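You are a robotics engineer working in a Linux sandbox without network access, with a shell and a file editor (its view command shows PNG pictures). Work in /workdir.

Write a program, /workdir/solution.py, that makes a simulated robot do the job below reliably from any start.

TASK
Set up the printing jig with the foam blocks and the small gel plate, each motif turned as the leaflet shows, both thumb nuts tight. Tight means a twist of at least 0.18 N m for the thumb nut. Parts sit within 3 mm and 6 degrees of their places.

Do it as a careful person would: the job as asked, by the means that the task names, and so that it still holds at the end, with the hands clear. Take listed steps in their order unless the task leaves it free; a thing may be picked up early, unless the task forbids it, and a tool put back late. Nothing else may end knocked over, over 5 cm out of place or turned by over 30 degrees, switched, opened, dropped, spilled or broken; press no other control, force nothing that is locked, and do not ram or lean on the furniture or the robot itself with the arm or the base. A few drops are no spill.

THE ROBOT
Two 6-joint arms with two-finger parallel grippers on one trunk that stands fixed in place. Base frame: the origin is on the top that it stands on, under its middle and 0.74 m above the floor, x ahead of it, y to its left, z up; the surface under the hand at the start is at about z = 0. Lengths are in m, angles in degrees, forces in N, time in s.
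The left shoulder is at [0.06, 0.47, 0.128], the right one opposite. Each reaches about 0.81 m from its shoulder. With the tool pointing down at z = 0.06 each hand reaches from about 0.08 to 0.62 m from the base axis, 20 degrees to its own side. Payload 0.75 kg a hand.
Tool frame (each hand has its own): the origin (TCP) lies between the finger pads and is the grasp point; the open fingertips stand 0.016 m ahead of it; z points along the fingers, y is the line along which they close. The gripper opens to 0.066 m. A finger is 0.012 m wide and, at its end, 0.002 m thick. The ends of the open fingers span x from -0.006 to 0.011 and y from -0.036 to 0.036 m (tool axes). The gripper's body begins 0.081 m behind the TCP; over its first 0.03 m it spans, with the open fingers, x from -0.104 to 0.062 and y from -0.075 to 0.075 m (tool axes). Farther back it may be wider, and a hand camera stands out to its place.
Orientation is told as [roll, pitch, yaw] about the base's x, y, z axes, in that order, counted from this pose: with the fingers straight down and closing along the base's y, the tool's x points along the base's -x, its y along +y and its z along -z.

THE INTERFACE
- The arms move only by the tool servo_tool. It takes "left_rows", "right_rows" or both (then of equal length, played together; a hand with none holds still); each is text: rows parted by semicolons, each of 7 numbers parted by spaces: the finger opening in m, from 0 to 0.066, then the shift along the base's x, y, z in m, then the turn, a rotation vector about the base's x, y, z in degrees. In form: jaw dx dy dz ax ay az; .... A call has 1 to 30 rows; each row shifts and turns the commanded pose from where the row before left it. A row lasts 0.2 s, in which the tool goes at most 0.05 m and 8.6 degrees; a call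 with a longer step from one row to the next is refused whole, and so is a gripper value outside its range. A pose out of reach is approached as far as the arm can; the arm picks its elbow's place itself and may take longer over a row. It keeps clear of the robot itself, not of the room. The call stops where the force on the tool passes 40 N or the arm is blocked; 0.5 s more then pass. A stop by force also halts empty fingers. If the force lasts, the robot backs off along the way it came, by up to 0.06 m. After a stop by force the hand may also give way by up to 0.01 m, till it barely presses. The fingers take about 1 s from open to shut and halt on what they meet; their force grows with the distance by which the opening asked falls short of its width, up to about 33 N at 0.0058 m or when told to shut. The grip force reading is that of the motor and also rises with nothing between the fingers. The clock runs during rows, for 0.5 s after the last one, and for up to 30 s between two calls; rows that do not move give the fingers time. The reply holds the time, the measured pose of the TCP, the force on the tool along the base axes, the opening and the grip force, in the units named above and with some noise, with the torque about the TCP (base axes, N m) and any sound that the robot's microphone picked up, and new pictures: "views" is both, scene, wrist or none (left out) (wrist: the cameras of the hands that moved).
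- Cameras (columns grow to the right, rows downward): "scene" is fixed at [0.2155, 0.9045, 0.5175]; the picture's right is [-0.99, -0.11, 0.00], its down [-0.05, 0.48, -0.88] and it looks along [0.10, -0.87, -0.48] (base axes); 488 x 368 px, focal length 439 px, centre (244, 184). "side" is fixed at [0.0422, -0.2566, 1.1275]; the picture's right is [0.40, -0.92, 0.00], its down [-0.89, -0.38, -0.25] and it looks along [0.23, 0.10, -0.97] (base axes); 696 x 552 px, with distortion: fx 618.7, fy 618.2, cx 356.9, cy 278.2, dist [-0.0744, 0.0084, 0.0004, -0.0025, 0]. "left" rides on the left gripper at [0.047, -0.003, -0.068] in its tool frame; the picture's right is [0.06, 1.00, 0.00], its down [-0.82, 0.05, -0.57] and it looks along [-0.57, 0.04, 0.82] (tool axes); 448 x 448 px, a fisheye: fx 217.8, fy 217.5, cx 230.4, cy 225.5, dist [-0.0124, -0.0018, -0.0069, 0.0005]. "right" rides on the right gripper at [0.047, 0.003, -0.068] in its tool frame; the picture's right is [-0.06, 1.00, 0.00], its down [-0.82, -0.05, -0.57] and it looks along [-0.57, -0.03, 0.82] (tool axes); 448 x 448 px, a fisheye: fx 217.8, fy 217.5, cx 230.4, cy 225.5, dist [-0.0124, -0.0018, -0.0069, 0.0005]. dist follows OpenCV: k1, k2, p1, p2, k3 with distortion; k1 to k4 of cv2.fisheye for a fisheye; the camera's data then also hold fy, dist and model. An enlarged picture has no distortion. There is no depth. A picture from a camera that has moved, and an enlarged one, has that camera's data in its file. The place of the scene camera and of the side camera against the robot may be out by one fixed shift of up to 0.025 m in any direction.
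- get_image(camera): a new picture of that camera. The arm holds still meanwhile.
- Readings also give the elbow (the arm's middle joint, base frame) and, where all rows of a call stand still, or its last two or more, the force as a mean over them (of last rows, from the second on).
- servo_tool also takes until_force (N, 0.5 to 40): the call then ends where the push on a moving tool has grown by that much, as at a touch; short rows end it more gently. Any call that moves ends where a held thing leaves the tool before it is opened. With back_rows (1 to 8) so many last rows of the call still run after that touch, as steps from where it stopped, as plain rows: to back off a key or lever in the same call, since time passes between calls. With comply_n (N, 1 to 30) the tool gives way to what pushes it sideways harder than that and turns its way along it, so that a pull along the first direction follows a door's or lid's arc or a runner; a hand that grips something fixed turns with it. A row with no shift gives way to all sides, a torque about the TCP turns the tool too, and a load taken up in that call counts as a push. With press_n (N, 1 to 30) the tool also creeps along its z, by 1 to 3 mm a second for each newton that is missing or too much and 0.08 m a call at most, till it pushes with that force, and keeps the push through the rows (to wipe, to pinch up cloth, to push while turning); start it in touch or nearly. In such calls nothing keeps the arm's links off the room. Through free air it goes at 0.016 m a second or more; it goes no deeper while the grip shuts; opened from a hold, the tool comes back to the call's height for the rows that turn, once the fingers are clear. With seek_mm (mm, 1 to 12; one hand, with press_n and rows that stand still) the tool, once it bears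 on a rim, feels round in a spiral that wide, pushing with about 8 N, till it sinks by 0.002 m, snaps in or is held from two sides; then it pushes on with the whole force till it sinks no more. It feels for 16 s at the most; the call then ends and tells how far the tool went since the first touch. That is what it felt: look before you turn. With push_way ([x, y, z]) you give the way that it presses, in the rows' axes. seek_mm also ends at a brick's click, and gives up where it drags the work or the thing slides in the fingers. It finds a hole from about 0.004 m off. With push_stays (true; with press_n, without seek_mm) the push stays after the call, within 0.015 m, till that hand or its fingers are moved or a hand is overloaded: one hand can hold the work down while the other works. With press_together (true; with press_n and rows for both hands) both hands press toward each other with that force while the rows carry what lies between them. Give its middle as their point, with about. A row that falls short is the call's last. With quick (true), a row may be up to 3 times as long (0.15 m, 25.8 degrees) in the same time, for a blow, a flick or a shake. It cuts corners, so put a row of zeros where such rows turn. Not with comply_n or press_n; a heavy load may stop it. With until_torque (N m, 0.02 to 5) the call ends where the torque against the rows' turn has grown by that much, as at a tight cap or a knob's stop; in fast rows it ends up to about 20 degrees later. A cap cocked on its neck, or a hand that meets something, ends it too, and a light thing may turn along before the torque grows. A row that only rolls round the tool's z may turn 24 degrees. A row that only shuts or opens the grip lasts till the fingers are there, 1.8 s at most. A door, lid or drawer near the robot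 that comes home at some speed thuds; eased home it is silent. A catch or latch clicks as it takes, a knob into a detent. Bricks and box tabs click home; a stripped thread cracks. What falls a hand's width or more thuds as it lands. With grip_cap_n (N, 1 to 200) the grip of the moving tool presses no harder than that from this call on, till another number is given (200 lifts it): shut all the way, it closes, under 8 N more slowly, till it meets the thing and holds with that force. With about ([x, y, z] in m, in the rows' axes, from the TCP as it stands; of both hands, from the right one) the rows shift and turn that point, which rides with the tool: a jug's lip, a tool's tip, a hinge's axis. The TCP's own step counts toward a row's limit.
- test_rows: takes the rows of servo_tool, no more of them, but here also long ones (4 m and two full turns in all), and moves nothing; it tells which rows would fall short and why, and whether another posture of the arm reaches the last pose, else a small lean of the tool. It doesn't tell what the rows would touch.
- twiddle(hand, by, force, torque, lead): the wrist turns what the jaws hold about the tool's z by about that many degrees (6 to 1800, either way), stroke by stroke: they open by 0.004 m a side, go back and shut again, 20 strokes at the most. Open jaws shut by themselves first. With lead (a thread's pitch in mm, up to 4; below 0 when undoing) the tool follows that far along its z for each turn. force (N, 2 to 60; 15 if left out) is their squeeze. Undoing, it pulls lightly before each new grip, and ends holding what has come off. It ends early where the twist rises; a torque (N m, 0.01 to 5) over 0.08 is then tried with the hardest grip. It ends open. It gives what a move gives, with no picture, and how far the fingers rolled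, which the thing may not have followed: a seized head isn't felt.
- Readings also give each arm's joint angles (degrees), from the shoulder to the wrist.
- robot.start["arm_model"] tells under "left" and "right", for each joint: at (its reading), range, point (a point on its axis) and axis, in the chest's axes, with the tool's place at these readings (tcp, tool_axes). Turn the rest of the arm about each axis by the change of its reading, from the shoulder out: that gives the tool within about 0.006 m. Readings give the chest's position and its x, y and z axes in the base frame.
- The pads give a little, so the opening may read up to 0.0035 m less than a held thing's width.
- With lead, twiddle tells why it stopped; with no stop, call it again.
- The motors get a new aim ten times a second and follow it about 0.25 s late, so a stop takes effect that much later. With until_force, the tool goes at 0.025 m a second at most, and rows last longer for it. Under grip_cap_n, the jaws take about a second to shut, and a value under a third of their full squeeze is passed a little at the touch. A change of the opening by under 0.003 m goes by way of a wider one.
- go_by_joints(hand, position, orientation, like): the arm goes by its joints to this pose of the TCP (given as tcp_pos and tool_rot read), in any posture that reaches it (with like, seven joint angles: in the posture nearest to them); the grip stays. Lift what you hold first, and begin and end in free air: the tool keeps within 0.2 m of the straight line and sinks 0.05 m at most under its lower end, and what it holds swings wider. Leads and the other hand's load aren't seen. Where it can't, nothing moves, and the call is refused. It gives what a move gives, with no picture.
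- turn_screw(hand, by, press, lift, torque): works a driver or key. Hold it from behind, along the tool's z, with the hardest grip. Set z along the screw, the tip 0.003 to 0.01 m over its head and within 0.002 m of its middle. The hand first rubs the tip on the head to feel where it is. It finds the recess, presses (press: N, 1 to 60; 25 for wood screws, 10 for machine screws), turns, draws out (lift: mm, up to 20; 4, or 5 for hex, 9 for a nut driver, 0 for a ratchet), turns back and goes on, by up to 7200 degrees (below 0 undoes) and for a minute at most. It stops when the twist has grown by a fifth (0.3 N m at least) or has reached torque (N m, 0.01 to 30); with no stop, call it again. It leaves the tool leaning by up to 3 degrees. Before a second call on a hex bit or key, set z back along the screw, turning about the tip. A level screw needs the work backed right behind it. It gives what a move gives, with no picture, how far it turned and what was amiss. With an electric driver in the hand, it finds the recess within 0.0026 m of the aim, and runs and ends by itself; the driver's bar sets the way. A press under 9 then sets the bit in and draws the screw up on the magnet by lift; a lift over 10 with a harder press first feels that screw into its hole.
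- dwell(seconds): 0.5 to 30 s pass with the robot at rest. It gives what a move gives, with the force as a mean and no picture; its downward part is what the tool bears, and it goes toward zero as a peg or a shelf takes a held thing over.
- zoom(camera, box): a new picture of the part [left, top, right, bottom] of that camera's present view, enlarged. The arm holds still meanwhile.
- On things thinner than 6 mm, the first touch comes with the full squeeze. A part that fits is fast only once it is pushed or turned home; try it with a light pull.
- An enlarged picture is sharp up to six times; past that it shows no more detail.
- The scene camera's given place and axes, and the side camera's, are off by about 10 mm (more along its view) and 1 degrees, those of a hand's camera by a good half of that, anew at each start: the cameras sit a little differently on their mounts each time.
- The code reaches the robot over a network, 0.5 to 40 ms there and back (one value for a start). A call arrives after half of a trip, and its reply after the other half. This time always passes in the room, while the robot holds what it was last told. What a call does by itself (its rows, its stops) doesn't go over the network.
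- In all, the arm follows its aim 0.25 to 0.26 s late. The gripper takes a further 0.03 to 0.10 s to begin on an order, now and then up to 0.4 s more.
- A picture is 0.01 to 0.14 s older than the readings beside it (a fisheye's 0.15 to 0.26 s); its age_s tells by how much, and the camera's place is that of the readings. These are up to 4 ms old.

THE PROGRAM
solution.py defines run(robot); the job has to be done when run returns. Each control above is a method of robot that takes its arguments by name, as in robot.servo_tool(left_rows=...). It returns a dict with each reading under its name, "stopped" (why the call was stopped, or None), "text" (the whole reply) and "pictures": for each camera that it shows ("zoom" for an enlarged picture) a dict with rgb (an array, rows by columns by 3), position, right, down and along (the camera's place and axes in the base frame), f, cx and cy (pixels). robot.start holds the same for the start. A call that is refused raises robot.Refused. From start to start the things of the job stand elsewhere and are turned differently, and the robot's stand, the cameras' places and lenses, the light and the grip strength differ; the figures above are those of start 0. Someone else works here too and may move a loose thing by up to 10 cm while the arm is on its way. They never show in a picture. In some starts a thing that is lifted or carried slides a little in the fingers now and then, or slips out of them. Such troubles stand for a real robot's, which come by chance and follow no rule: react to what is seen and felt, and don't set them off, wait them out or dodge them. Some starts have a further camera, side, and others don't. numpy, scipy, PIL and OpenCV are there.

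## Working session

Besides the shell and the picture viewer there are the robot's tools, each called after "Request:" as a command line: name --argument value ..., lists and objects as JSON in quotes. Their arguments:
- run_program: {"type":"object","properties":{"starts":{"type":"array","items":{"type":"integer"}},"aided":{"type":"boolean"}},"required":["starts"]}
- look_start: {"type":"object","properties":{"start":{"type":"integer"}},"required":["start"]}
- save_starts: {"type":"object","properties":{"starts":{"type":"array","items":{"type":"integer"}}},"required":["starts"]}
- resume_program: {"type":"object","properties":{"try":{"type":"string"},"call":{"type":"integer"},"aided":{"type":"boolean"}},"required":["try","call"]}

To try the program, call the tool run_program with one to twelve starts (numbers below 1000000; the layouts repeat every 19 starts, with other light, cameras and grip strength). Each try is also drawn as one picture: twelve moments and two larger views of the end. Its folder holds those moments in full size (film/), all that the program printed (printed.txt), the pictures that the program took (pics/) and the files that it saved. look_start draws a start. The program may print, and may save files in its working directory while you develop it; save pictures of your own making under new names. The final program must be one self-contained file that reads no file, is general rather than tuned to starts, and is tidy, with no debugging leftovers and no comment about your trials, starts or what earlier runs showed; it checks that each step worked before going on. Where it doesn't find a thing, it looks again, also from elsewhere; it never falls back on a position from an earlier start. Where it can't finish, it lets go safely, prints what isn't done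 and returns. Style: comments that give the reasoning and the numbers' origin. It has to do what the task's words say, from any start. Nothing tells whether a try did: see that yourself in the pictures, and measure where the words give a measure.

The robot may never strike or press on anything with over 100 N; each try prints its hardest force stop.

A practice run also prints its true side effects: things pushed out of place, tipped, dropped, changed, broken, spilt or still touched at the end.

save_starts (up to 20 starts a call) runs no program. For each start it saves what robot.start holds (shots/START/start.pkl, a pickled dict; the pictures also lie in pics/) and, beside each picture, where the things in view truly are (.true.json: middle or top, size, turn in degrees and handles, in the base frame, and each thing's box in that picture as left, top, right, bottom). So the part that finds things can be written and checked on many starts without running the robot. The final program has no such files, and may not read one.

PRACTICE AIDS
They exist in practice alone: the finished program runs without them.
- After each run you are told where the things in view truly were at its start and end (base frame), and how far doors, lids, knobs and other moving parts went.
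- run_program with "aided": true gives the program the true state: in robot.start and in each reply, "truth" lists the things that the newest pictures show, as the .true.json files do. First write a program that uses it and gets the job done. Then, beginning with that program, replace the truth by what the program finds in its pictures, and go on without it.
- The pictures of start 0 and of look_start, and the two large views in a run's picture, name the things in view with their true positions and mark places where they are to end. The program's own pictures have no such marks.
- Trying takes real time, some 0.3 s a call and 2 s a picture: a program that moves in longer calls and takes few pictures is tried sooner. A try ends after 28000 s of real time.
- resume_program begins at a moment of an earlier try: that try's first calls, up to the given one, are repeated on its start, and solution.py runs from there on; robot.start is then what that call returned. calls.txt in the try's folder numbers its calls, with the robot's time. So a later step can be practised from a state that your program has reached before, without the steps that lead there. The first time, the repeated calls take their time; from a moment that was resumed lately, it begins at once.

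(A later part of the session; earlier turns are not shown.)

```bash
cd /workdir && cat src/75_fitting* src/90_main*
```

```text
# ---------------------------------------------------------------- fitting the parts into the jig

# Each part's place in the jig (mm), in the leaflet's order: blocks row by row from the studs, bar, gel, frame, nuts.
SEATS = {'tree': (-18.4, 29.2, 10.5), 'heart': (-58.5, 29.2, 10.5), 'fish': (-18.4, -10.9, 10.5),
         'house': (-58.5, -10.9, 10.5), 'boat': (-18.4, -51, 10.5), 'moon': (-58.5, -51, 10.5),
         'bar': (-86.4, -11, 10.5), 'gel': (58.5, -11, 3.5), 'frame': (0, 0, 8),
         'nut': (80, 72, 24), 'other nut': (-80, 72, 24)}

# The ways in, as (x, y, z in mm from the seat, lean about x and y in degrees). The pockets leave 0.7 mm of play,
# less than the arm's tremor; so each part comes in with room to spare and is pushed against its neighbours or the
# walls. The arm is soft: a command 3 mm beyond them presses with about 1 N.
WALL_WAY = ((-3, -3, 24), (-3, -3, 6), (-3, 3, 6), (4, 2, 6), (2, 2, -2))
ROW_WAY = ((-3, -3, 24), (-3, -3, 13.5), (-3, 3, 13.5), (-3, 3, 5), (4, 1, 5), (2, 0, -2))
NOOK_WAY = ((-3, -3, 24), (-3, -3, 13.5), (-3, 3, 13.5), (4, 2.5, 13.5), (2, 2, -2))
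WAYS_IN = {'tree': WALL_WAY, 'heart': WALL_WAY, 'fish': WALL_WAY, 'house': NOOK_WAY, 'boat': ROW_WAY, 'moon': NOOK_WAY,
           'bar': ((-4, 0, 24), (-4, 0, 13.5), (4, 0, 13.5), (2, 0, -2)),
           # The gel plate dips one corner into its pocket, then that whole long edge, and then the rest.
           'gel': ((-4, -3, 22, -2.5, 6), (-4, -3, 11.5, -2.5, 6), (-4, 4, 11.5, -2.5, 6), (-4, 2.5, 8, 0, 6),
                   (5, 1.5, 8, 0, 6), (4.5, 1, 2.5, 0, 3.5), (2, 1, -2)),
           # The frame would hide the jig; so it first stops aside, where the edge with the studs shows.
           'frame': ((0, -40, 26), (0, 0, 26), (0, 0, 19), (0, 0, 8), (0, 0, -6))}

# Points of each part's top (mm) at which a finger presses it home and feels how high it lies.
TOUCH_POINTS = {'bar': ((0, -45, 0), (0, 45, 0)), 'gel': ((0, -45, 8.5), (0, 45, 8.5)),
                'frame': ((-57, 72, 0), (57, 72, 0), (16, -55, 0)), **{name: ((0, 0, 2),) for name in BLOCKS}}

START_OF_THREAD = 6 * MM  # how far over its seat a nut rests on the stud's tip
# Twists on a nut (N m). Seated, it takes 0.0065 more for each degree. TIGHT is the 0.18 asked for, with a margin
# for the reading's noise of 0.04; the fingers begin to slip at about 0.3.
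DRAGGING, TIGHT = 0.07, 0.26


def waypoint(x, y, z, about_x=0, about_y=0):
    return pose(rx(about_x * DEG) @ ry(about_y * DEG), np.array([x, y, z]) * MM)


class Job(Worker):
    def seat(self, part):
        return self.scene.jig.T @ shift(*np.array(SEATS[part.name]) * MM)

    def misplacement(self, part, T):
        """The twist from the part's seat to its pose T."""
        return untwist(inv(self.seat(part)) @ part.turned_like(T, self.seat(part)))

    def find_jig(self, arm, view):
        """Take the jig's pose from this picture, or else from higher up. Tells whether hand and jig are as they were."""
        scene, jig, before = self.scene, self.scene.jig, self.scene.jig.T
        scene.put(jig, flat(*before[:2, 3], JIG_Z, yaw_of(before)))
        if scene.locate(view, jig, spread(0.7, 1, 2.5, 1.5)):
            return np.linalg.norm((jig.T - before)[:2, 3]) < 8 * MM
        for _ in range(2):
            self.lift(arm, 60 * MM)
            if scene.locate(arm.look(), jig):
                return False
        self.free_hand()
        self.seek(jig, jig.T[:2, 3])
        raise Setback('the jig was not where it had been')

    def poke(self, *points):
        """Lead the end of the shut fingers down to the first point and on through the others, and up again.

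        The points are in the jig's frame and may lie within what is touched. Returns where the end got to."""
        jig, options = self.scene.jig.T, []
        for arm in self.arms:
            for turn in range(0, 360, 90):
                for pitch in (0, -12, 12, -25, 25):
                    R = jig[:3, :3] @ rz(turn * DEG) @ DOWN @ ry(pitch * DEG)
                    poses = [pose(R, p - R @ TIP) for p in apply(jig, points)]
                    poses = [raised(poses[0], 24 * MM)] + poses
                    if all(map(arm.reaches, poses)) and self.scene.arm_room(arm, poses[0], 0) > 0:
                        turning = np.linalg.norm(rotvec(R.T @ arm.tool[:3, :3]))
                        options.append((abs(pitch) + 40 * (arm not in self.busy) + 5 * turning, arm, poses))
        if not options:
            raise Setback('no hand reaches into the jig')
        _, arm, poses = min(options, key=lambda o: o[0])
        self.use(arm)
        self.travel(arm, poses[0], 0)
        for T in poses[1:]:
            arm.go(T, pace=5 * MM, free=False)
        end = apply(inv(jig) @ arm.tool, TIP) - 5 * MM * abs(arm.tool[2, 0]) * UP  # pitched, a corner touches first
        say('  poke', np.array(points[-1]) / MM, '->', end / MM)  #DBG
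        self.lift(arm, 20 * MM)
        return end

    def press_home(self, part):
        """Press on a part's top. Returns by how much it stays too high."""
        points = (np.array(TOUCH_POINTS[part.name]) + SEATS[part.name]) * MM
        return max(self.poke(p - 6 * MM * UP)[2] - p[2] for p in points)

    def nudge(self, part, side):
        """Push a part to its seat from one side, given as an axis of the jig."""
        half = np.abs(side) @ part.shape.high
        edge = apply(inv(self.scene.jig.T) @ part.turned_like(part.T, self.seat(part)), half * side - 5 * MM * UP)
        end = np.array(SEATS[part.name]) * MM + half * side
        self.poke(edge + 10 * MM * side, np.r_[end[:2], edge[2]])

    def wiggle(self, T, radius):
        """Rub the held part round its pose T in a circle, rocking it about the vertical, so that it finds its way in."""
        circle = [flat(radius * np.cos(a), radius * np.sin(a), 0, 0.4 * DEG * radius / MM * np.sin(2 * a))
                  for a in np.arange(0, 361, 30) * DEG]
        self.held.arm.follow([T @ step @ self.held.G for step in circle + [np.eye(4)]], free=False)

    def held_height(self):
        return self.misplacement(self.held.part, self.held.carried())[5]

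    def lead_in(self, turn):
        """Lead the held part along its way in. Returns how far over its seat the fingers let it get."""
        grasp, arm, part = self.held, self.held.arm, self.held.part
        way = [waypoint(*point) @ turn for point in WAYS_IN[part.name]]
        for _ in range(3):
            self.travel(arm, self.seat(part) @ way[0] @ grasp.G)
            view = arm.look()
            self.check_hold(view)
            self.find_jig(arm, view)
            off = untwist(inv(self.seat(part) @ way[0]) @ grasp.carried())
            if np.linalg.norm(off[3:]) < 6 * MM and np.linalg.norm(off[:3]) < 3 * DEG:
                break
        else:
            self.travel(arm, self.seat(part) @ way[0] @ grasp.G)
        seat = self.seat(part)
        drop = grasp.drop(seat @ turn, 9.5 * MM)
        if drop == np.inf:
            raise Setback(f'the {part.name} sits too deep in the fingers')
        for T in way[1:]:
            arm.go(seat @ raised(T, max(0, drop - 5 * MM - T[2, 3]) if drop else 0) @ grasp.G, pace=4 * MM, free=False)
            e = untwist(inv(seat) @ grasp.carried() @ inv(turn))  #DBG
            say('  at', T[:3, 3] / MM, '->', e[3:] / MM, e[:3] / DEG, 'drop', drop / MM)  #DBG
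        return drop

    def insert(self, turn):
        """Put the held part into its seat, as deep as the fingers let it, and let it go."""
        for _ in range(4):
            deep_enough = self.lead_in(turn) + 3 * MM
            for radius in (1.5 * MM, 2.5 * MM, 3.5 * MM):
                if self.held_height() > deep_enough:
                    say('  wiggle', self.held_height() / MM)  #DBG
                    self.wiggle(raised(self.seat(self.held.part) @ turn, self.held_height() - 6 * MM), radius)
            if self.held_height() < deep_enough:
                break
        self.let_go(self.held.arm, self.held.width + 4 * MM)

    def bed(self, part):
        """Check that a part sits in its place, and help it in if it nearly does. Tells whether it sits."""
        for attempt in range(4):
            arm = self.busy[0]
            if attempt:
                self.lift(arm, 20 * MM, OPEN)
            view = arm.look()
            found = self.scene.locate(view, part)
            if part.name != 'frame':  # which hides the jig
                self.find_jig(arm, view)
            if not found:
                self.seek(part, part.T[:2, 3])
            below = min(0, self.misplacement(part, part.T)[5])
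            if found:  # it can't lie below its seat: the picture has then misjudged how far away it is
                ray = part.T[:3, 3] - view.eye[:3, 3]
                part.T = shift(*(-below * ray / min(ray[2], -0.6 * np.linalg.norm(ray)))) @ part.T
            off = self.misplacement(part, part.T)
            say('PLACED', part.name, off[3:] / MM, off[:3] / DEG)  #DBG
            aside, high, tilt = np.abs(off[3:5]).max(), off[5], np.linalg.norm(off[:2])
            if max(aside, high) > 16 * MM or abs(off[2]) > 15 * DEG or tilt > 35 * DEG:
                return False
            # Blocks and the frame show their poses well; with one stud in its hole, the frame would tilt by 2.5 degrees.
            level = tilt < (4 if part.name in BLOCKS else 1.4) * DEG and abs(off[2]) < 4 * DEG
            if part.name not in ('bar', 'gel') and level and aside < 2.5 * MM and high < 3 * MM:
                return True
            # The others fill their places, so for them the height tells all.
            if aside < (2.5 if part.name in BLOCKS else 6) * MM and abs(off[2]) < 4 * DEG and self.press_home(part) < 2.8 * MM:
                return True
            if part.name == 'frame':  # it hangs on the studs, or lies beside them
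                return False
            # Push from the side that stands out or rides up.
            lean = off[3:5] + 20 * MM * np.array([-off[1], off[0]])
            self.nudge(part, np.eye(3)[np.abs(lean).argmax()] * np.sign(lean[np.abs(lean).argmax()]))
        return False

    def sight_stud(self, turn):
        """The held nut's seat, from one picture of nut and stud: the jig's pose gives it to a millimetre only."""
        grasp, arm, part = self.held, self.held.arm, self.held.part
        for aside in (16 * MM, 24 * MM, 20 * MM):  # right over it, the nut would hide the stud from the camera
            T = arm.over(raised(self.seat(part) @ turn, 14 * MM) @ grasp.G, 6 * MM)
            beside = shift(*(-aside * unit(T[:3, 0] * (1, 1, 0)))) @ T
            self.travel(arm, beside if arm.reaches(beside) and self.room_at(arm, beside) > 4 * MM else T)
            view = arm.look()
            self.check_hold(view)
            if not self.find_jig(arm, view):
                continue
            found = fit_around(view, STUD, self.seat(part), spread(0.1, 0.1, 1.5, 0.3), 3, [(NUT, part.T)])
            say('stud', found.seen, found.share, self.misplacement(part, found.T)[3:] / MM)  #DBG
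            log('stud', self.seat(part), (found.T, found.seen, found.share))  #DBG
            if found.seen > 15 and found.share > 0.55:
                return found.T
        return self.seat(part)

    def comes_loose(self):
        """Whether a light pull lifts the held nut. If it does not, the thread has it, and it is let go.

        A loose nut follows the pull of 7 mm; a fast one lifts the jig's corner by half of that at most."""
        arm, before = self.held.arm, self.held.arm.tool
        arm.go(raised(before, 7 * MM), pace=3 * MM, free=False)
        say('pull', (arm.tool - before)[2, 3] / MM, 'w', arm.width / MM)  #DBG
        if arm.tool[2, 3] - before[2, 3] > 5 * MM or arm.width < self.held.width - 6 * MM:
            return True
        arm.go(before, pace=3 * MM, free=False)
        self.let_go(arm, self.held.width + 12 * MM)
        return False

    def set_on_stud(self):
        """Set the held nut on its stud, start the thread, and let it go."""
        grasp, arm, part = self.held, self.held.arm, self.held.part
        turns = grasp.stroke(self.seat(part))
        # The hole takes the stud from about 1 mm off. Later tries aim off, most of all along the camera's view.
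        for x, y in ((-0.7, 0), (-1.4, 0), (0, 0), (-0.7, 1), (-0.7, -1), (-2.2, 0), (1, 0), (-0.7, 0)) if turns else ():
            seat = self.sight_stud(turns[0])
            seat0 = seat  #DBG
            seat = shift(*((seat @ turns[0] @ grasp.G)[:3, :2] @ (x * MM, y * MM))) @ seat
            over = raised(seat @ turns[0], START_OF_THREAD + 4.5 * MM) @ grasp.G
            arm.go(arm.over(over, 5 * MM), over, pace=6 * MM)
            over = arm.settle(over, 0.8 * MM, TIP)
            w0 = ((grasp.carried() - seat0)[:3, 3] @ arm.tool[:3, :3] * (1, 1, -1)) / MM  #DBG
            arm.go(raised(over, -7.5 * MM), pace=3 * MM, free=False)
            w1 = ((grasp.carried() - seat0)[:3, 3] @ arm.tool[:3, :3] * (1, 1, -1)) / MM  #DBG
            self.turn_nut(grasp, seat, turns, START_OF_THREAD)
            w2 = ((grasp.carried() - seat0)[:3, 3] @ arm.tool[:3, :3] * (1, 1, -1)) / MM  #DBG
            say('ON STUD', x, y, w0, w1, w2)  #DBG
            if not self.comes_loose():
                return
        raise Setback(f'the {part.name} does not find its stud')

    def turn_nut(self, grasp, seat, turns, height):
        """One stroke with the fingers on the nut, which is that far over its seat. Tells whether it got tight."""
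        arm = grasp.arm
        # The command keeps 3 mm under the nut, which sinks 1 mm a turn: that light push starts the thread.
        poses = [raised(seat @ T, height - 3 * MM - i * MM / 90) @ grasp.G for i, T in enumerate(turns)]
        i, twists = 0, [0, 0]
        while i < len(poses) - 1:
            # The twist is read every 24 degrees, and every 4 once the nut drags.
            before, i = i, min(i + (1 if twists[-1] > DRAGGING else 6), len(poses) - 1)
            arm.follow(poses[i:before:-2][::-1], free=False, rest=0)
            arm.roll_torques.append(arm.roll_torque)
            twists.append(arm.roll_torque - np.median(arm.roll_torques))  # most readings are of friction alone
            (twists[-1] > DRAGGING or i % 42 == 0) and say('  turn', 4 * i, 'M %.3f net %.3f' % (arm.roll_torque, twists[-1]), 'q5', arm.q[5] / DEG, self.misplacement(grasp.part, grasp.carried())[3:] / MM, arm.width / MM)  #DBG
            # The second test is for a weak grip, which slips round the nut before it gives the full twist.
            if np.mean(twists[-2:]) > TIGHT or np.median(([0] * 9 + twists)[-9:]) > 0.8 * TIGHT:
                return True
        return False

    def nut_height(self, grasp, turn, height):
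        """How far a nut, last that far over its seat, stands over it now; None if it is not on its stud."""
        arm, part, scene = grasp.arm, grasp.part, self.scene
        self.use(arm)
        self.travel(arm, arm.over(raised(self.seat(part) @ turn, height) @ grasp.G, HOVER), OPEN)
        view = arm.look()
        if not self.find_jig(arm, view):
            raise Setback('the jig had to be found anew')
        # On its stud it can only rise or sink; so a fit may do that would be too poor anywhere else.
        found = part.refine(view, raised(self.seat(part), height), spread(1, 1, 1, 2), scene.others(part))
        log('locate', part.name, part.T, (found.T, found.seen, found.share))  #DBG
        part.T = found.T
        if found.share < 0.55 or found.seen < 25 or np.linalg.norm(self.misplacement(part, part.T)[3:5]) > 3 * MM:
            self.seek(part, part.T[:2, 3])
        off = self.misplacement(part, part.T)
        say('NUT', found.seen, found.share, off[3:] / MM, off[:2] / DEG, 'expected', height / MM)  #DBG
        return off[5] if np.linalg.norm(off[3:5]) < 6 * MM else None

    def screw(self, part):
        """Turn a nut on its stud till it is tight. Tells whether it is; if not, it is to be put on anew."""
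        strokes = [(g, g.stroke(raised(self.seat(part), 4 * MM))) for g in all_grasps(self.scene, self.arms, part, turns=(0,))]
        grasp, turns = max(strokes, key=lambda s: len(s[1]) - 0.15 * s[0].cost + 5 * (s[0].arm in self.busy))
        say('screw', grasp.label, 4 * len(turns))  #DBG
        arm, opening = grasp.arm, grasp.width + 12 * MM
        height, tight, turned = np.clip(self.misplacement(part, part.T)[5], 0, START_OF_THREAD), False, 0
        while turns and turned < 12:  # the thread has 6 turns
            height = self.nut_height(grasp, turns[-1 if tight else 0], height)
            if height is None or (turned > 4 and height > START_OF_THREAD - 1.5 * MM):
                return False  # it fell off, or the thread does not take
            if tight:
                if height < 2.5 * MM:
                    return True
                break
            part.T = raised(self.seat(part) @ turns[0], height)
            self.use(arm)
            self.travel(arm, arm.over(part.T @ grasp.G, HOVER), OPEN)
            turned += len(turns) / 90
            try:
                self.close_on(grasp, opening)
                tight = self.turn_nut(grasp, self.seat(part), turns, height)
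                height = max(0, height - len(turns) / 90 * MM)
            except Setback as trouble:  # the next stroke makes up for it  #DBG
                say('SETBACK stroke', trouble)  #DBG
            except Setback:
                pass  # the next stroke makes up for it
            self.let_go(arm, opening)
        raise Setback(f'the {part.name} does not come down on the frame')

    def bring(self, part):
        """Pick a part up and take it to its place, or to where it can be gripped for that. Tells which."""
        target, final = self.pick(part, self.seat(part), [shift(x * MM, y * MM) for x, y, *_ in WAYS_IN.get(part.name, ())[:1]])
        if part.name in NUTS and np.linalg.norm((part.T - self.seat(part))[:2, 3]) < 15 * MM and not self.comes_loose():
            return True
        if not final:
            self.set_down(target)
        elif part.name in NUTS:
            self.set_on_stud()
        else:
            self.insert(inv(self.seat(part)) @ target)
        return final

    def fit_part(self, part):
        scene, reason, astray = self.scene, 'it does not go in', True
        for _ in range(10):
            self.chosen = None
            try:
                self.free_hand()
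                if astray or part.T is None or np.abs(self.misplacement(part, part.T)[3:]).max() > 16 * MM:
                    astray = False
                    if not self.bring(part):
                        continue
                if self.screw(part) if part.name in NUTS else self.bed(part):
                    break
                astray = True
            except Setback as trouble:
                reason = trouble
                say('SETBACK', trouble)  #DBG
            part.failed += [self.chosen] if self.chosen else []
        else:
            raise Setback(reason)
        scene.fitted.append(part)
        part.T = flat(*part.T[:2, 3], self.seat(part)[2, 3], yaw_of(part.T))
        if part.name in ('bar', 'gel', 'frame'):
            scene.lock()


def run(robot):
    job = Job(robot)
    job = Job(Counted(robot))  #DBG
    try:
        job.survey()
        for name in SEATS:
            dump(job)  #DBG
            job.fit_part(job.scene.parts[name])
    except (Setback, robot.Refused) as trouble:
        missing = [name for name in SEATS if job.scene.parts[name] not in job.scene.fitted]
        print(f'Not done: {", ".join(missing)}. Stopped at the {missing[0]}: {trouble}.')
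    try:
        job.finish()
    except (Setback, robot.Refused) as trouble:
        print(f'The hands could not be parked: {trouble}.')
    say('END')  #DBG
```

```bash
cd /workdir && cat src/30_vision*
```

```text
# ---------------------------------------------------------------- seeing

# The parts' colours as chroma (see View): measured against the white board, so that light and cast drop out.
COLOURS = {
    'heart': (.13, -.13, 0), 'tree': (-.12, .16, -.05), 'house': (.16, .08, -.23), 'fish': (-.19, -.03, .22),
    'moon': (-.02, -.12, .15), 'boat': (.24, -.03, -.21), 'wood': (.07, 0, -.07), 'frame': (.18, -.09, -.09),
    'brass': (.14, .04, -.18),
}
GREEN = np.float32([0, 1, 0.14]) / 0.018  # 1 on the gel plate; 0 on the board and on the bluish table

# Corners of one finger in the tool frame, y counted outward from its pad (mm, from the hand's own pictures).
FINGER = np.array([(8.8, 1.7, 13.7), (19, 24.9, -38.4), (8.4, -0.3, 13.2), (-0.9, -0.2, 13.9), (-26.8, 7, -56),
                   (24.4, 25.8, -44.5), (24.3, 26.3, -57.7), (-18.7, 7.7, -72.5), (20.1, 5, -41.6)]) * MM
CARRIAGE = np.array([(x, y, z) for x in (-24, 25) for y in (14, 75) for z in (-41, -75)]) * MM


def both_fingers(P, opening):
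    return [(P + (0, opening / 2, 0)) * (1, side, 1) for side in (-1, 1)]


class Fingers:
    """The three edges of each finger that always stand out against the background, as a shape to be fitted."""
    cues = [('black', 1)]

    def __init__(self, opening):
        rows = []
        for corners, side in zip(both_fingers(FINGER, opening), (-1, 1)):
            for a, b, shares, out in ((0, 1, np.linspace(.04, .85, 20), (0, side, 0)),
                                      (2, 3, np.linspace(.2, .8, 6), (0, -side, 1)),
                                      (3, 4, np.linspace(.04, .9, 20), (0, -side, 0))):
                line = corners[b] - corners[a]
                rows += [np.r_[corners[a] + s * line, unit(line), out] for s in shares]
        self.lines = np.split(np.array(rows), 3, axis=1)

    def edges(self, eye):
        return (*self.lines, np.zeros(len(self.lines[0]), int))


class View:
    """One picture of a hand's camera, whose pose is eye. white is the board's colour in that camera."""

    def __init__(self, picture, eye, white):
        self.rgb, self.eye = picture['rgb'], eye
        self.focal = np.array([picture['f'], picture.get('fy', picture['f'])])
        self.centre = np.array([picture['cx'], picture['cy']]) - 0.5  # OpenCV counts from the first pixel's middle
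        self.fisheye = picture['dist'] if picture.get('model') == 'fisheye' else None
        self.clear = np.zeros(self.rgb.shape[:2], np.uint8)
        self.clear[3:-3, 3:-3] = 1
        if self.fisheye is not None:  # outside the lens's circle it is black, and the gripper's body fills its foot
            down, across = (np.indices(self.clear.shape).T - self.centre[::-1]).T / self.focal[0]
            self.clear[(np.hypot(across, down) > 1.02) | (down > 0.68)] = 0
        # The square root evens out the contrast of edges between light and shade.
        self.tone = cv2.GaussianBlur(np.sqrt(self.rgb.astype(np.float32) / 255), (0, 0), 0.6)
        balanced = self.tone ** 2 / np.float32(white)
        balanced /= max(np.percentile(balanced.min(2)[self.clear > 0], 90), 0.05)
        self.light = balanced.mean(2)
        self.chroma = (balanced - self.light[..., None]) / (3 * self.light[..., None] + 0.15)
        self.cues = {}

    def project(self, P):
        """The pixels of points given in the camera's frame."""
        xy, z = P[..., :2], P[..., 2:]
        if self.fisheye is None:
            return self.focal * xy / np.maximum(z, MM) + self.centre
        r = np.linalg.norm(xy, axis=-1, keepdims=True) + 1e-12
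        angle = np.minimum(np.arctan2(r, z), 1.45)  # the lens's polynomial holds no farther
        return self.focal * xy / r * angle * np.polyval([*self.fisheye[::-1], 1], angle ** 2) + self.centre

    def pixels(self, P):
        return self.project(apply(inv(self.eye), P))

    @staticmethod
    def sample(image, uv, how=cv2.INTER_CUBIC):
        return cv2.remap(image, np.clip(uv, -9, 9999).astype(np.float32), None, how)

    def shows(self, uv):
        column, row = np.moveaxis(np.clip(np.round(uv), 0, np.array(self.clear.shape[::-1]) - 1).astype(int), -1, 0)
        return self.clear[row, column] > 0

    def cover(self, corners, margin):
        """Leave out the part of the picture that a convex body with these corners takes up."""
        between = np.linspace(corners[:, None], corners[None], 6).reshape(-1, 3)
        hull = cv2.convexHull(np.clip(self.pixels(between), -5000, 5000).round().astype(np.int32))
        cv2.fillConvexPoly(self.clear, hull, 0)
        cv2.polylines(self.clear, [hull], True, 0, 2 * margin + 1)

    def cue(self, name):
        """A picture that is about 1 greater on a thing of this colour than on the board."""
        if name not in self.cues:
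            if name in COLOURS:
                colour = np.float32(COLOURS[name])
                self.cues[name] = self.chroma @ (colour / (colour @ colour))
            elif name == 'gel':
                self.cues[name] = 0.6 * np.minimum(self.chroma @ GREEN, 1)
            elif name == 'soot':  # dark and colourless, unlike wood in a shadow
                self.cues[name] = -np.maximum(self.light / 0.6, np.linalg.norm(self.chroma, axis=2) / 0.16).clip(0, 1.2)
            elif name == 'black':  # blind to edges between things that are both lighter than the gripper
                self.cues[name] = -2 * np.minimum(self.tone.max(2), 0.6)
            else:
                self.cues[name] = -2 * self.tone.mean(2)
        return self.cues[name]

    def edges_near(self, shape, T, reach, others):
        """For each point on the edges that the shape at T would show: how it moves across its edge in the
        picture with a small twist of the shape, and the places and weights of the picture's edges within reach."""
        to_camera = inv(self.eye) @ T
        P, D, out, owner = shape.edges(inv(to_camera)[:3, 3])
        keep = self.shows(self.project(apply(to_camera, P)))
        for other, place in others:
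            if keep.any():
                keep[keep] = ~other.hides(apply(inv(place) @ T, P[keep]), (inv(place) @ self.eye)[:3, 3], MM)
        steps = np.arange(-reach - 1, reach + 1.01, 0.5)
        if not keep.any():
            return np.zeros((0, 6)), np.zeros((0, len(steps) - 4)), np.zeros((0, len(steps) - 4))
        P, D, out, owner = P[keep], D[keep], out[keep], owner[keep]
        uv = self.project(apply(to_camera, P))
        slope = np.stack([self.project(apply(to_camera, P + 1e-5 * e)) - uv for e in np.eye(3)], 2) / 1e-5
        along = unit(np.einsum('nij,nj->ni', slope, D))
        normal = along[:, ::-1] * (-1, 1)
        normal *= np.where(np.einsum('ni,nij,nj->n', normal, slope, out) < 0, -1, 1)[:, None]
        pull = np.einsum('ni,nij->nj', normal, slope)
        line = uv[:, None] + steps[:, None] * normal[:, None]
        profile = sum(self.sample(self.tone, line + k * along[:, None]) for k in (-1.2, 0, 1.2)) / 3
        rise = np.linalg.norm(profile[:, 2:] - profile[:, :-2], axis=2)
        before, here, after = rise[:, :-2], rise[:, 1:-1], rise[:, 2:]
        places = steps[2:-2] + 0.5 * np.clip(0.5 * (before - after) / (before - 2 * here + after - 1e-9), -1, 1)
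        weights = ((here > before) & (here >= after) & (here > 0.012)) * np.minimum(here / 0.06, 1)
        weights *= self.shows(line[:, 2:-2])
        for i, (name, sense) in enumerate(shape.cues):
            mine = owner == i
            if name and mine.any():
                cue = sum(self.sample(self.cue(name), line[mine] + k * along[mine, None], cv2.INTER_LINEAR)
                          for k in (-1.2, 1.2)) / 2
                weights[mine] *= np.clip(sense * (cue[:, :-4] - cue[:, 4:]) / 0.15, 0.03, 1)
        return np.c_[np.cross(P, pull), pull], places, weights


class Fit:
    """A shape's pose, with the number of its edge points in view and the share of them that the picture bears out."""

    def __init__(self, T, seen, share):
        self.T, self.seen, self.share = T, seen, share
        self.merit = seen * (share - 0.4)  # edges that aren't there count against a fit


def spread(tilt, turn, sideways, height):
    """How far a pose may be off (degrees and mm), as standard deviations of a twist."""
    return np.array([tilt * DEG, tilt * DEG, turn * DEG, sideways * MM, sideways * MM, height * MM])


def fit(view, shape, expected, doubt, width, others=(), start=None):
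    """Move a shape from where it is expected till its edges lie on the picture's.

    Each edge point is drawn to the picture's edges within about width pixels; that width then narrows."""
    T = expected if start is None else start
    for width in [width * 0.6 ** k for k in range(9) if width * 0.6 ** k > 0.8] + [0.7, 0.6]:
        J, places, weights = view.edges_near(shape, T, np.ceil(3 * width), others)
        moved, x = untwist(inv(expected) @ T), np.zeros(6)
        noise = max(2 * width, 1.5) ** 2  # neighbouring points err alike, so each counts for less than it seems
        for _ in range(4):
            near = weights * np.exp(-0.5 * ((places - (J @ x)[:, None]) / width) ** 2)
            total = near.sum(1)
            trust = total / (total + 0.15) / noise
            aim = (near * places).sum(1) / (total + 1e-9)
            x = np.linalg.solve(J.T @ (J * trust[:, None]) + np.diag(doubt ** -2.0),
                                J.T @ (trust * aim) - moved / doubt ** 2)
        T = T @ twist(x)
    return Fit(T, len(J), (total / (total + 0.15)).mean() if len(J) else 0.0)


def fit_around(view, shape, expected, doubt, width, others=(), tries=8):
    """The best of several fits that start scattered by the doubt, as one alone may stick on wrong edges."""
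    scatter = np.random.RandomState(0).randn(tries, 6) * doubt * 0.7
    scatter[0] = 0
    return max((fit(view, shape, expected, doubt, width, others, expected @ twist(x)) for x in scatter),
               key=lambda f: f.merit)


def likeness(view, name):
    """A picture that runs from -1 to 1 with how much each pixel looks like a thing of this colour."""
    if name not in COLOURS:  # the dark parts and the gel have little colour
        measure = cv2.blur(view.chroma @ GREEN, (3, 3)) / 0.3 - 1.6 if name == 'gel' else -np.log(view.light / 0.42 + 0.01) / 0.5
        return np.clip(np.minimum(measure, (0.1 - np.linalg.norm(view.chroma, axis=2)) / 0.02), -1, 1)
    colour = np.float32(COLOURS[name])
    along = view.cue(name)
    aside = np.linalg.norm(view.chroma - along[..., None] * colour, axis=2) / np.linalg.norm(colour)
    return np.clip(np.minimum((along - 0.5) / 0.2, (0.4 * along - aside) / 0.12), -1, 1)


def ground_grid(area, z, cell):
    x, y = np.meshgrid(np.arange(area[0], area[1], cell), np.arange(area[2], area[3], cell))
    return np.stack([x, y, np.full_like(x, z)], -1)


def match(view, evidence, marks, area, z, cell, yaws, count):
    """Flat poses at height z, with scores up to 1, where the evidence, seen from above, agrees with a pattern.

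    marks are the pattern's outlines (mm), each with the evidence due in it; later ones cover earlier ones."""
    radius = int(max(np.linalg.norm(outline, axis=1).max() for outline, _ in marks) * MM / cell) + 1
    ground = ground_grid(np.add(area, np.array([-1, 1, -1, 1]) * radius * cell), z, cell)
    above = view.sample((evidence * view.clear).astype(np.float32), view.pixels(ground), cv2.INTER_LINEAR)
    # Seen at a flatter angle than 30 degrees, a thing's sides hide its form.
    above *= np.linalg.norm(ground - view.eye[:3, 3], axis=2) < 2 * (view.eye[2, 3] - z)
    patterns = []
    for yaw in yaws:
        pattern = np.zeros((2 * radius + 1,) * 2, np.float32)
        for outline, due in marks:
            corners = np.array(outline) @ rz(yaw)[:2, :2].T * MM / cell + radius
            cv2.fillPoly(pattern, [np.round(corners * 16).astype(np.int32)], due, shift=4)
        # Both signs weigh the same, so that an even patch scores nothing.
        patterns.append(pattern / 2 / np.where(pattern > 0, pattern[pattern > 0].sum(), -pattern[pattern < 0].sum()))
    # Only the places with enough of the colour around them are worth turning the pattern on.
    amount = cv2.boxFilter((above > 0).astype(np.float32), -1, (2 * radius,) * 2, normalize=False)
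    worth = amount[radius:-radius, radius:-radius] > 0.35 * (patterns[0] > 0).sum()
    found = []
    for left, top, wide, high, _ in cv2.connectedComponentsWithStats(worth.astype(np.uint8))[2][1:]:
        patch = above[top:top + high + 2 * radius, left:left + wide + 2 * radius]
        scores = np.array([cv2.matchTemplate(patch, pattern, cv2.TM_CCORR) for pattern in patterns])
        best, turn = scores.max(0), scores.argmax(0)
        for _ in range(count):
            row, column = np.unravel_index(best.argmax(), best.shape)
            found.append((best[row, column], pose(rz(yaws[turn[row, column]]),
                                                  ground[top + row + radius, left + column + radius])))
            cv2.circle(best, (int(column), int(row)), max(3, radius * 2 // 3), -1, -1)
    return sorted(found, key=lambda f: -f[0])[:count]
```

```bash
cd /workdir && cat log.sh; ls; ls runs 2>/dev/null | tail -30; ./log.sh 031_start41 'bar|SETBACK|HEARD|STOPPED' | head -60
```

```text
#!/bin/sh
# log.sh run_dir_prefix [grep -E pattern] [from call] [to call]
d=$(ls -d /workdir/runs/$1* | head -1)
[ -d /workdir/runs/$1 ] && d=/workdir/runs/$1
sed 's/np.float64//g; s/  */ /g; s/\[ /[/g; s/ \]/]/g' $d/say.txt | grep -E "${2:-.}" | awk -v a=${3:-0} -v b=${4:-99999} '{c=substr($1,2)+0; if(c>=a&&c<=b)print}' | cut -c1-170
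build.py
dev
log.sh
pics
res.sh
runs
shots
solution.py
src
src_old_025
src_old_028
src_old_029
start0
028_start2
028_start3
028_start5
028_start7
029_start20
029_start22
029_start23
029_start25
029_start27
029_start28
029_start30
029_start31
029_start32
029_start34
029_start36
029_start37
030_start0
031_start38
031_start41
031_start42
031_start43
031_start47
031_start48
031_start50
031_start51
031_start52
031_start54
031_start55
031_start56
032_start56
[47 107s p22] spot bar 3 (array([383.27, 464.16, 28.52]), 39, 10, (0.86))
[152 345s p41] plan bar ('left', 90, 10, 5.5) 11.76 True
[154 351s p42] seen bar [-3.18 -0.76 0.66] [4.41 2.32 -8.65] tilt 11.89 z 20.78 0.03
[159 363s p43] hold bar 86 0.84 [3.77 -0.02 0.15] [-0.09 -1.27 -4.73] tip in part [0.09 -0.56 0.01] w 14.60
[160 365s p43] STOPPED stopped in row 4 (left hand): the held thing left the tool; the commanded pose is now the measured one
[160 365s p43] SETBACK stopped in row 4 (left hand): the held thing left the tool; the commanded pose is now the measured one
[163 373s p44] spot bar 3 (array([225.12, -38.54, 24.]), 166, 14, (0.8))
[163 373s p44] plan bar ('right', 270, 0, 5.5) 9.75 True
[166 383s p45] seen bar [4.14 15.69 1.02] [1.54 0.15 7.73] tilt 30.09 z 31.10 0.03
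[171 391s p45] SETBACK the fingers did not close on the bar
[171 391s p45] plan bar ('right', 90, 10, 5.5) 17.91 True
[174 400s p46] seen bar [-4.3 12.55 -1.54] [3.85 4.66 5.95] tilt 42.58 z 34.52 None
[174 400s p46] plan bar ('right', 90, 20, 5.5) 19.28 True
[176 405s p47] doubt bar 122 0.63
[176 405s p47] seen bar [0.85 -40. 0.27] [-1.42 0.61 -8.32] tilt 2.75 z 29.33 0.03
[176 405s p47] plan bar ('left', 270, 10, 5.5) 16.77 True
[181 425s p48] seen bar [3.27 15.17 -0.18] [-2.96 -6.61 3.74] tilt 17.85 z 33.32 0.03
[187 434s p48] SETBACK the fingers did not close on the bar
[187 434s p48] plan bar ('right', 270, -10, 5.5) 21.70 True
[190 444s p49] seen bar [0.37 9.29 -0.71] [1.37 2.53 4.48] tilt 27.13 z 37.27 0.03
[195 452s p49] SETBACK the fingers did not close on the bar
[195 452s p49] plan bar ('right', 90, 10, 5.5) 23.68 True
[198 461s p50] doubt bar 122 0.66
[198 461s p50] seen bar [-5.26 -35.1 0.7] [-0.81 2.41 -10.46] tilt 8.54 z 28.42 0.03
[198 461s p50] plan bar ('right', 90, 0, 5.5) 22.57 True
[202 477s p51] seen bar [-1.32 -9.2 -0.86] [-3.34 0.24 5.41] tilt 17.76 z 33.29 0.03
[207 485s p51] SETBACK the fingers did not close on the bar
[207 485s p51] plan bar ('left', 90, -20, 5.5) 28.65 True
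[210 495s p52] seen bar [3.93 -5.4 -1.23] [-0.5 -4.06 1.67] tilt 22.74 z 35.02 0.03
[215 504s p52] SETBACK the fingers did not close on the bar
[215 504s p52] plan bar ('right', 90, 10, 5.5) 31.70 True
[218 514s p53] doubt bar 122 0.65
[218 514s p53] seen bar [-2.61 33.81 -0.31] [0.99 3.17 -6.77] tilt 11.30 z 29.17 None
[218 514s p53] plan bar ('left', 270, -10, 5.5) 32.82 True
[221 525s p54] seen bar [1.59 9.6 0.96] [3.26 -2.83 4.84] tilt 20.68 z 33.40 0.03
[226 533s p54] SETBACK the fingers did not close on the bar
[226 533s p54] plan bar ('right', 90, 20, 5.5) 35.88 True
[230 549s p55] doubt bar 122 0.63
[230 549s p55] seen bar [-2.92 -32.18 0.73] [-2.09 4.19 -7.32] tilt 11.94 z 27.25 0.03
[230 549s p55] plan bar ('right', 90, 10, 5.5) 32.16 True
[234 565s p56] seen bar [-2.23 -11.52 -0.8] [-2.47 0.43 3.7] tilt 23.65 z 30.36 None
[234 565s p56] plan bar ('right', 90, -10, 5.5) 31.97 True
[236 569s p57] doubt bar 122 0.65
[236 569s p57] seen bar [2.59 38.77 -0.33] [3.03 -2.74 -8.08] tilt 15.88 z 24.40 None
[236 569s p57] plan bar ('right', 270, 10, 5.5) 36.70 True
[239 578s p58] seen bar [3.94 15.93 2.13] [2.57 -2.73 6.47] tilt 31.65 z 30.05 0.03
[244 586s p58] SETBACK the fingers did not close on the bar
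[244 586s p58] plan bar ('right', 90, 10, 5.5) 37.31 True
[247 596s p59] doubt bar 122 0.68
[247 596s p59] seen bar [-4.81 -38.02 0.42] [-2.43 3.89 -4.56] tilt 6.98 z 27.56 0.03
[247 596s p59] plan bar ('right', 90, 10, 5.5) 38.90 True
[251 611s p60] seen bar [-0.83 -11.33 -1.03] [-4.2 1.75 5.04] tilt 18.12 z 32.01 0.03
[258 621s p60] SETBACK the fingers did not close on the bar
[258 621s p60] plan bar ('left', 270, 20, 5.5) 43.65 True
[261 632s p61] doubt bar 106 0.40
[261 632s p61] seen bar [6.22 28.98 0.39] [2.64 -7.73 -4.36] tilt 11.54 z 29.12 0.03
[261 632s p61] plan bar ('left', 90, -10, 5.5) 42.03 True
[264 641s p62] doubt bar 122 0.62
[264 641s p62] seen bar [-4.02 -22.84 -0.35] [-1.59 3.73 0.1] tilt 11.71 z 29.71 0.03
[264 641s p62] plan bar ('left', 90, -10, 5.5) 42.03 True
```

```bash
cd /workdir && cat dev/ksim.py; cat dev/dbg.py
```

```text
"""ksim.py first last : the motion logic on made-up layouts, with ideal arms and eyes"""
import sys,traceback
exec(open('/workdir/dev/t6.py').read().split("if __name__")[0])
from multiprocessing import Pool
NOTES=[]
def say(*a):
    if a[0] in('SETBACK','plan','plan righting','screw'): NOTES.append(a)
SMALLS=[n for n in SEATS if n!='frame']
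def clear(sc,p,T,gap):
    pts=p.shape.points(8*MM);P=apply(T,pts[pts[:,2]<p.shape.low[2]+MM]);P=np.vstack([P+(0,0,h) for h in(0.002,0.012)])
    keep=sc.fixed
    if p.name=='frame': sc.fixed=[keep[0],keep[1],keep[3]]
    r=sc.room_beside(P,p); sc.fixed=keep
    return r>gap and .04<T[0,3]<.62 and -.6<T[1,3]<.56
def lay(sc,p,x,y,yaw):
    if p.name=='jig': return flat(x,y,JIG_Z,yaw)
    if p.name=='frame': return flat(x,y,.021,yaw)
    return flat(x,y,sc.ground(np.array([x,y,0]))-p.shape.low[2],yaw)
def layout(s,R):
    if s<19: return true_scene(s)
    sc=Scene();sc.set_board((R.choice([.423,.473]),R.choice([.002,-.048])))
    for n in ['jig','frame']+SMALLS:
        p=sc.parts[n]
        for k in range(500):
            i=R.randint(19);src=true_scene.cache[i]
            m=n if n in('jig','frame') else R.choice(list(NUTS) if n in NUTS else SMALLS[:-2])
            xy=src.parts[m].T[:2,3]-src.board+sc.board+R.randn(2)*(.012 if n=='jig' else .025)
            yaw=R.uniform(-np.pi,np.pi) if R.rand()<.7 else -np.pi/2
            T=lay(sc,p,*xy,yaw)
            if n in NUTS and R.rand()<.06: T=flat(*xy,T[2,3]+p.shape.low[2],yaw)@resting(NUT,rx(90*DEG))
            if clear(sc,p,T,8*MM): p.T=T;break
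        else: return layout(s,R)
    return sc
true_scene.cache=[true_scene(i) for i in range(19)]
class V: pass
def one(s):
    global fit_around
    R=np.random.RandomState(s);NOTES.clear();t0=time.time()
    job=Job(Fake(start_of(s%19)));sc=job.scene=layout(s,R);stat=dict(rows=0,room=1,elbow=999,where=None)
    for a in job.arms: a.offsets=R.randn(6)*[.5,.5,.5,1.5,1.5,1.5]*DEG;a.between=0
    def follow(self,poses,jaw=None,free=True,rest=1):
        for T in poses:
            q=joints_at(self.hand,T)-self.offsets;stat['elbow']=min(stat['elbow'],q[2]/DEG);stat['rows']+=1
            if (q<LOWEST-[2*DEG,2*DEG,8*DEG,2*DEG,2*DEG,2*DEG]).any() or (q>HIGHEST+2*DEG).any(): NOTES.append(('LIMIT',q/DEG))
            hp=apply(T,HAND_POINTS);r=sc.room(hp,*sc.parts.values())
            if r<stat['room']: stat['room'],stat['where']=r,T[:3,3]
        self.q=joints_at(self.hand,(shift(*R.randn(3)*.0005)@poses[-1]) if poses else self.tool)-self.offsets
        if jaw is not None: self.jaw=jaw;self.width=jaw
    def grip(self,jaw,**k):
        if jaw>0: self.between=0
        self.jaw,self.width=jaw,max(jaw,self.between)
    def look(self):
        v=V();v.eye=self.tool@self.mount;return v
    Arm.follow,Arm.grip,Arm.look=follow,grip,look
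    def close_on(grasp,opening):
        grasp.arm.between=grasp.width-MM;Worker.close_on(job,grasp,opening)
    job.close_on=close_on
    def move(p,near,r):
        for k in range(100):
            T=lay(sc,p,*(near+R.uniform(-r,r,2)),R.uniform(-3,3))
            if clear(sc,p,T,4*MM): return T
    lost={}
    def locate(view,p,*a,**k):
        if s>=19 and p is not sc.jig and p.name!='frame' and np.linalg.norm((p.T-job.seat(p))[:2,3])>.03 and R.rand()<.06:
            T=move(p,p.T[:2,3],.07)
            if T is not None: p.T=T
        return True
    sc.locate=locate;sc.review=lambda *a:None
    def nut_height(grasp,turn,height):
        arm,part=grasp.arm,grasp.part;job.use(arm);job.travel(arm, arm.over(raised(job.seat(part) @ turn, height) @ grasp.G, HOVER), OPEN);return height
    job.nut_height=nut_height
    def check_hold(view):
        g=job.held;g.part.T=g.carried()
    job.check_hold=check_hold;job.find_jig=lambda *a:True
    job.spot=lambda *a:True
    fit_around=lambda view,shape,T,*a:Fit(T,30,R.choice([.3,.8]))
    def comes_loose():
        if np.linalg.norm((job.held.carried()-job.seat(job.held.part))[:2,3])>.01 or R.rand()<.3: return True
        job.let_go(job.held.arm,.037);return False
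    job.comes_loose=comes_loose
    def turn_nut(grasp,seat,turns,height):
        grasp.arm.follow([raised(seat@T,height)@grasp.G for T in turns[::3]]);return height<1e-4
    job.turn_nut=turn_nut
    def insert(turn):
        if s>=19 and R.rand()<.08: raise Setback('made up')
        p=job.held.part;Job.insert(job,turn);p.T=job.seat(p)@turn
    job.insert=insert
    res='ok'
    try:
        for a in job.arms:
            n=0
            for roll,lean,tilt,d in CALIBRATION_VIEWS:
                with suppress(Setback): job.look_at(a,sc.jig.T[:3,3],d,roll,lean,tilt);n+=1
            for xy in SURVEY[a.hand][:4]:
                try: job.look_at(a,(*xy,.02),.21)
                except Setback as e: NOTES.append(('SETBACK','survey',e))
            if n<6: NOTES.append(('SETBACK','calibration views',n))
        for name in SEATS: job.fit_part(sc.parts[name])
        job.finish()
    except Setback as e:
        res=f'FAIL {name}: {e} at {np.round(sc.parts[name].T[:3,3],3)} jig {np.round(sc.jig.T[:2,3],3)} {yaw_of(sc.jig.T)/DEG:.0f} board {sc.board}'
        pickle.dump({n:p.T for n,p in sc.parts.items()},open(f'/tmp/ks_{s}.pkl','wb'))
    except Exception: res='CRASH '+traceback.format_exc()
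    sb=[' '.join(str(x) for x in n[1:]) for n in NOTES if n[0] in('SETBACK','LIMIT') and 'made up' not in str(n[1])]
    nuts=[f'{n[1][0][0]}{n[1][2]}:{n[2]}' for n in NOTES if n[0]=='screw']
    return s,res,sb,nuts,stat,time.time()-t0,sum(n[0]=='plan' and n[4] is not True for n in NOTES),list(NOTES) if len(sys.argv)==2 else None
if __name__=='__main__':
    if len(sys.argv)==2:
        r=one(int(sys.argv[1]));[print(*n) for n in r[-1]];print(r[1]);sys.exit()
    bad=0
    with Pool(os.cpu_count()) as P:
        for s,res,sb,nuts,st,t,rel,_ in P.imap(one,range(int(sys.argv[1]),int(sys.argv[2]))):
            bad+=res!='ok'
            if res!='ok' or sb or st['room']<-3*MM or s<19: print(s,res,nuts,f"room {st['room']/MM:.0f} elbow {st['elbow']:.0f} relays {rel} {t:.0f}s",len(sb),sb[:2],flush=True)
    print('bad',bad)
import pickle, traceback
LOG = []


def log(kind, *items):
    def pack(x):
        if isinstance(x, dict) and 'rgb' in x:
            return dict(x, rgb=cv2.imencode('.png', x['rgb'])[1])
        return x.copy() if isinstance(x, np.ndarray) else x
    with open('log.pkl', 'ab') as f:
        pickle.dump((kind, CLOCK[0], CLOCK[1]) + tuple(pack(x) for x in items), f)


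def say(*items):
    with open('say.txt', 'a') as f, np.printoptions(suppress=True, precision=2, linewidth=200):
        print(f'[{CLOCK[1]} {CLOCK[0]:.0f}s p{CLOCK[2]}]', *[f'{x:.2f}' if isinstance(x, float) else x for x in items], file=f)


CLOCK = [0, 0, 0]


class Counted:
    def __init__(self, robot):
        self.robot, self.start, self.Refused = robot, robot.start, robot.Refused

    def __getattr__(self, name):
        def call(**kw):
            r = getattr(self.robot, name)(**kw)
            CLOCK[0], CLOCK[1], CLOCK[2] = r.get('clock', CLOCK[0]), CLOCK[1] + 1, CLOCK[2] + (name in ('get_image', 'zoom'))
            if r.get('truth'):
                log('truth', r['truth'])
            return r
        return call


def state_of(job):
    keep = ('offsets', 'mount', 'white', 'told_mount', 'command', 'side', 'unsure', 'jaw', 'q', 'width')
    return dict(clock=list(CLOCK), arms=[{k: getattr(a, k) for k in keep} for a in job.arms], board=job.scene.board,
                parts={n: p.T for n, p in job.scene.parts.items()}, fitted=[p.name for p in job.scene.fitted],
                busy=[a.hand for a in job.busy])


def restore(robot, path):
    S = pickle.load(open(path, 'rb'))
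    job = Job.__new__(Job)
    job.robot, job.scene, job.held, job.arms, job.source, job.chosen = robot, Scene(), None, [], None, None
    for hand, d in zip(('left', 'right'), S['arms']):
        a = Arm.__new__(Arm)
        a.robot, a.hand, a.roll_torques = robot, hand, [0.09] * 3
        a.__dict__.update(d)
        job.arms.append(a)
    job.busy = [a for a in job.arms if a.hand in S['busy']]
    job.scene.set_board(S['board'])
    for n, T in S['parts'].items():
        job.scene.parts[n].T = T
    job.scene.fitted = [job.scene.parts[n] for n in S['fitted']]
    if 'bar' in S['fitted']:
        all_fitted = job.scene.fitted
        job.scene.fitted = [p for p in all_fitted if p.name not in NUTS]
        for p in job.scene.fitted:
            p.T = np.eye(4)
        job.scene.lock()
        job.scene.fitted = all_fitted
    CLOCK[:] = S['clock']
    return job


def dump(job):
    pickle.dump(state_of(job), open(f'state_{len(job.scene.fitted)}_{CLOCK[1]}.pkl', 'wb'))
```

```bash
cd /workdir && ls runs/031_start41; grep -i -E "bar|strip|spacer" runs/031_start41/printed.txt | head; cat dev/show.py; ./log.sh 031_start41 . 150 163; cat dev/t6.py | head -60
```

```text
calls.txt
film
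film.png
log.pkl
pics
printed.txt
say.txt
solution.py
state_0_47.pkl
state_1_69.pkl
state_2_83.pkl
state_3_99.pkl
state_4_117.pkl
state_5_132.pkl
state_6_152.pkl
Not done: bar, gel, frame, nut, other nut. Stopped at the bar: the fingers did not close on the bar.
"""show.py run call,call,... [scale] : logged pictures with their fits"""
exec(open('/workdir/dev/lib.py').read())
run=sys.argv[1]; want=[int(c) for c in sys.argv[2].split(',')]; sc=float(sys.argv[3]) if len(sys.argv)>3 else 1.2
V=overlays(run); ims=[]
for c in want:
    v=min(V,key=lambda v:abs(v.call-c)); im=drawn(v,3)
    if len(sys.argv)>4:
        l,t,r,b=[3*int(x) for x in sys.argv[4].split(',')]; im=im[t:b,l:r]
    im=cv2.resize(im,None,fx=sc/3,fy=sc/3,interpolation=cv2.INTER_AREA)
    cv2.putText(im,str(v.call),(2,14),0,0.5,(0,255,255)); ims.append(im)
    print(v.call,[(n,se,round(sh,2)) for n,T,se,sh in v.fits])
n=max(1,min(len(ims),1600//ims[0].shape[1]))
while len(ims)%n: ims.append(ims[0]*0)
cv2.imwrite('/workdir/dev/s.png',np.vstack([np.hstack(ims[i:i+n]) for i in range(0,len(ims),n)]))
[151 344s p41] poke [-58.5 -51. 6.5] -> [-56.89 -53.53 12.42]
[152 345s p41] plan bar ('left', 90, 10, 5.5) 11.76 True
[154 351s p42] seen bar [-3.18 -0.76 0.66] [4.41 2.32 -8.65] tilt 11.89 z 20.78 0.03
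[157 357s p42] grip [1. -1.43 -0.5] width 14.80
[159 363s p43] hold bar 86 0.84 [3.77 -0.02 0.15] [-0.09 -1.27 -4.73] tip in part [0.09 -0.56 0.01] w 14.60
[160 365s p43] STOPPED stopped in row 4 (left hand): the held thing left the tool; the commanded pose is now the measured one
[160 365s p43] SETBACK stopped in row 4 (left hand): the held thing left the tool; the commanded pose is now the measured one
[163 373s p44] spot bar 3 (array([225.12, -38.54, 24.]), 166, 14, (0.8))
[163 373s p44] plan bar ('right', 270, 0, 5.5) 9.75 True
exec(open('/workdir/dev/lib.py').read())
def say(*a): pass
def true_scene(s):
    sc=Scene();sc.set_board(board_of(s))
    for n,p in sc.parts.items():
        t=TRUTH[s]['nuts'][n!='nut'] if 'nut' in n else TRUTH[s][NAMES[n]]
        z={'jig':.003,'frame':-.006,'gel':.002,'bar':.0103,'nut':.008,'other nut':.008}.get(n,.0093)
        p.T=flat(*t['centre'][:2],t['centre'][2]+z,t['yaw']*DEG)
        if 'nut' in n and t['tilt']>45: p.T=flat(*t['centre'][:2],0,t['yaw']*DEG)@resting(NUT,rx(90*DEG))
    return sc
if __name__=='__main__':
  for s in [int(a) for a in sys.argv[1:]] or range(19):
    job=Job(Fake(start_of(s)));sc=job.scene=true_scene(s);arms=job.arms;o='';t=time.time();worst=0
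    for n in SEATS:
        p=sc.parts[n];goal=job.seat(p)
        way=[shift(x*MM,y*MM) for x,y,*_ in WAYS_IN.get(n,())[:1]]
        try:
            for k in range(5):
                t0=time.time();g,T,final=plan(sc,arms,p,goal,way);worst=max(worst,time.time()-t0)
                o+=f"{g.label[0][0]}{g.label[2]}/{g.label[3]:.0f}"+(' ' if final else f'>({T[0,3]:.2f},{T[1,3]:.2f}'+(f',{tilt_of(T)/DEG:.0f}' if tilt_of(T)>.02 else '')+')>');p.T=T
                if final: break
            if n in NUTS:
                t0=time.time();first=len(g.stroke(goal))
                st=[(g,g.stroke(goal)) for g in all_grasps(sc,arms,p,turns=(0,))];g,tu=max(st,key=lambda s:len(s[1])-.15*s[0].cost);worst=max(worst,time.time()-t0)
                o+=f'[{4*first},{g.label[0][0]}{g.label[2]}:{4*len(tu)}] '
        except Setback as e: o+=f'FAIL{n} ';p.T=goal
    print(s,o,f'{time.time()-t:.0f}s {worst:.0f}s',flush=True)
```

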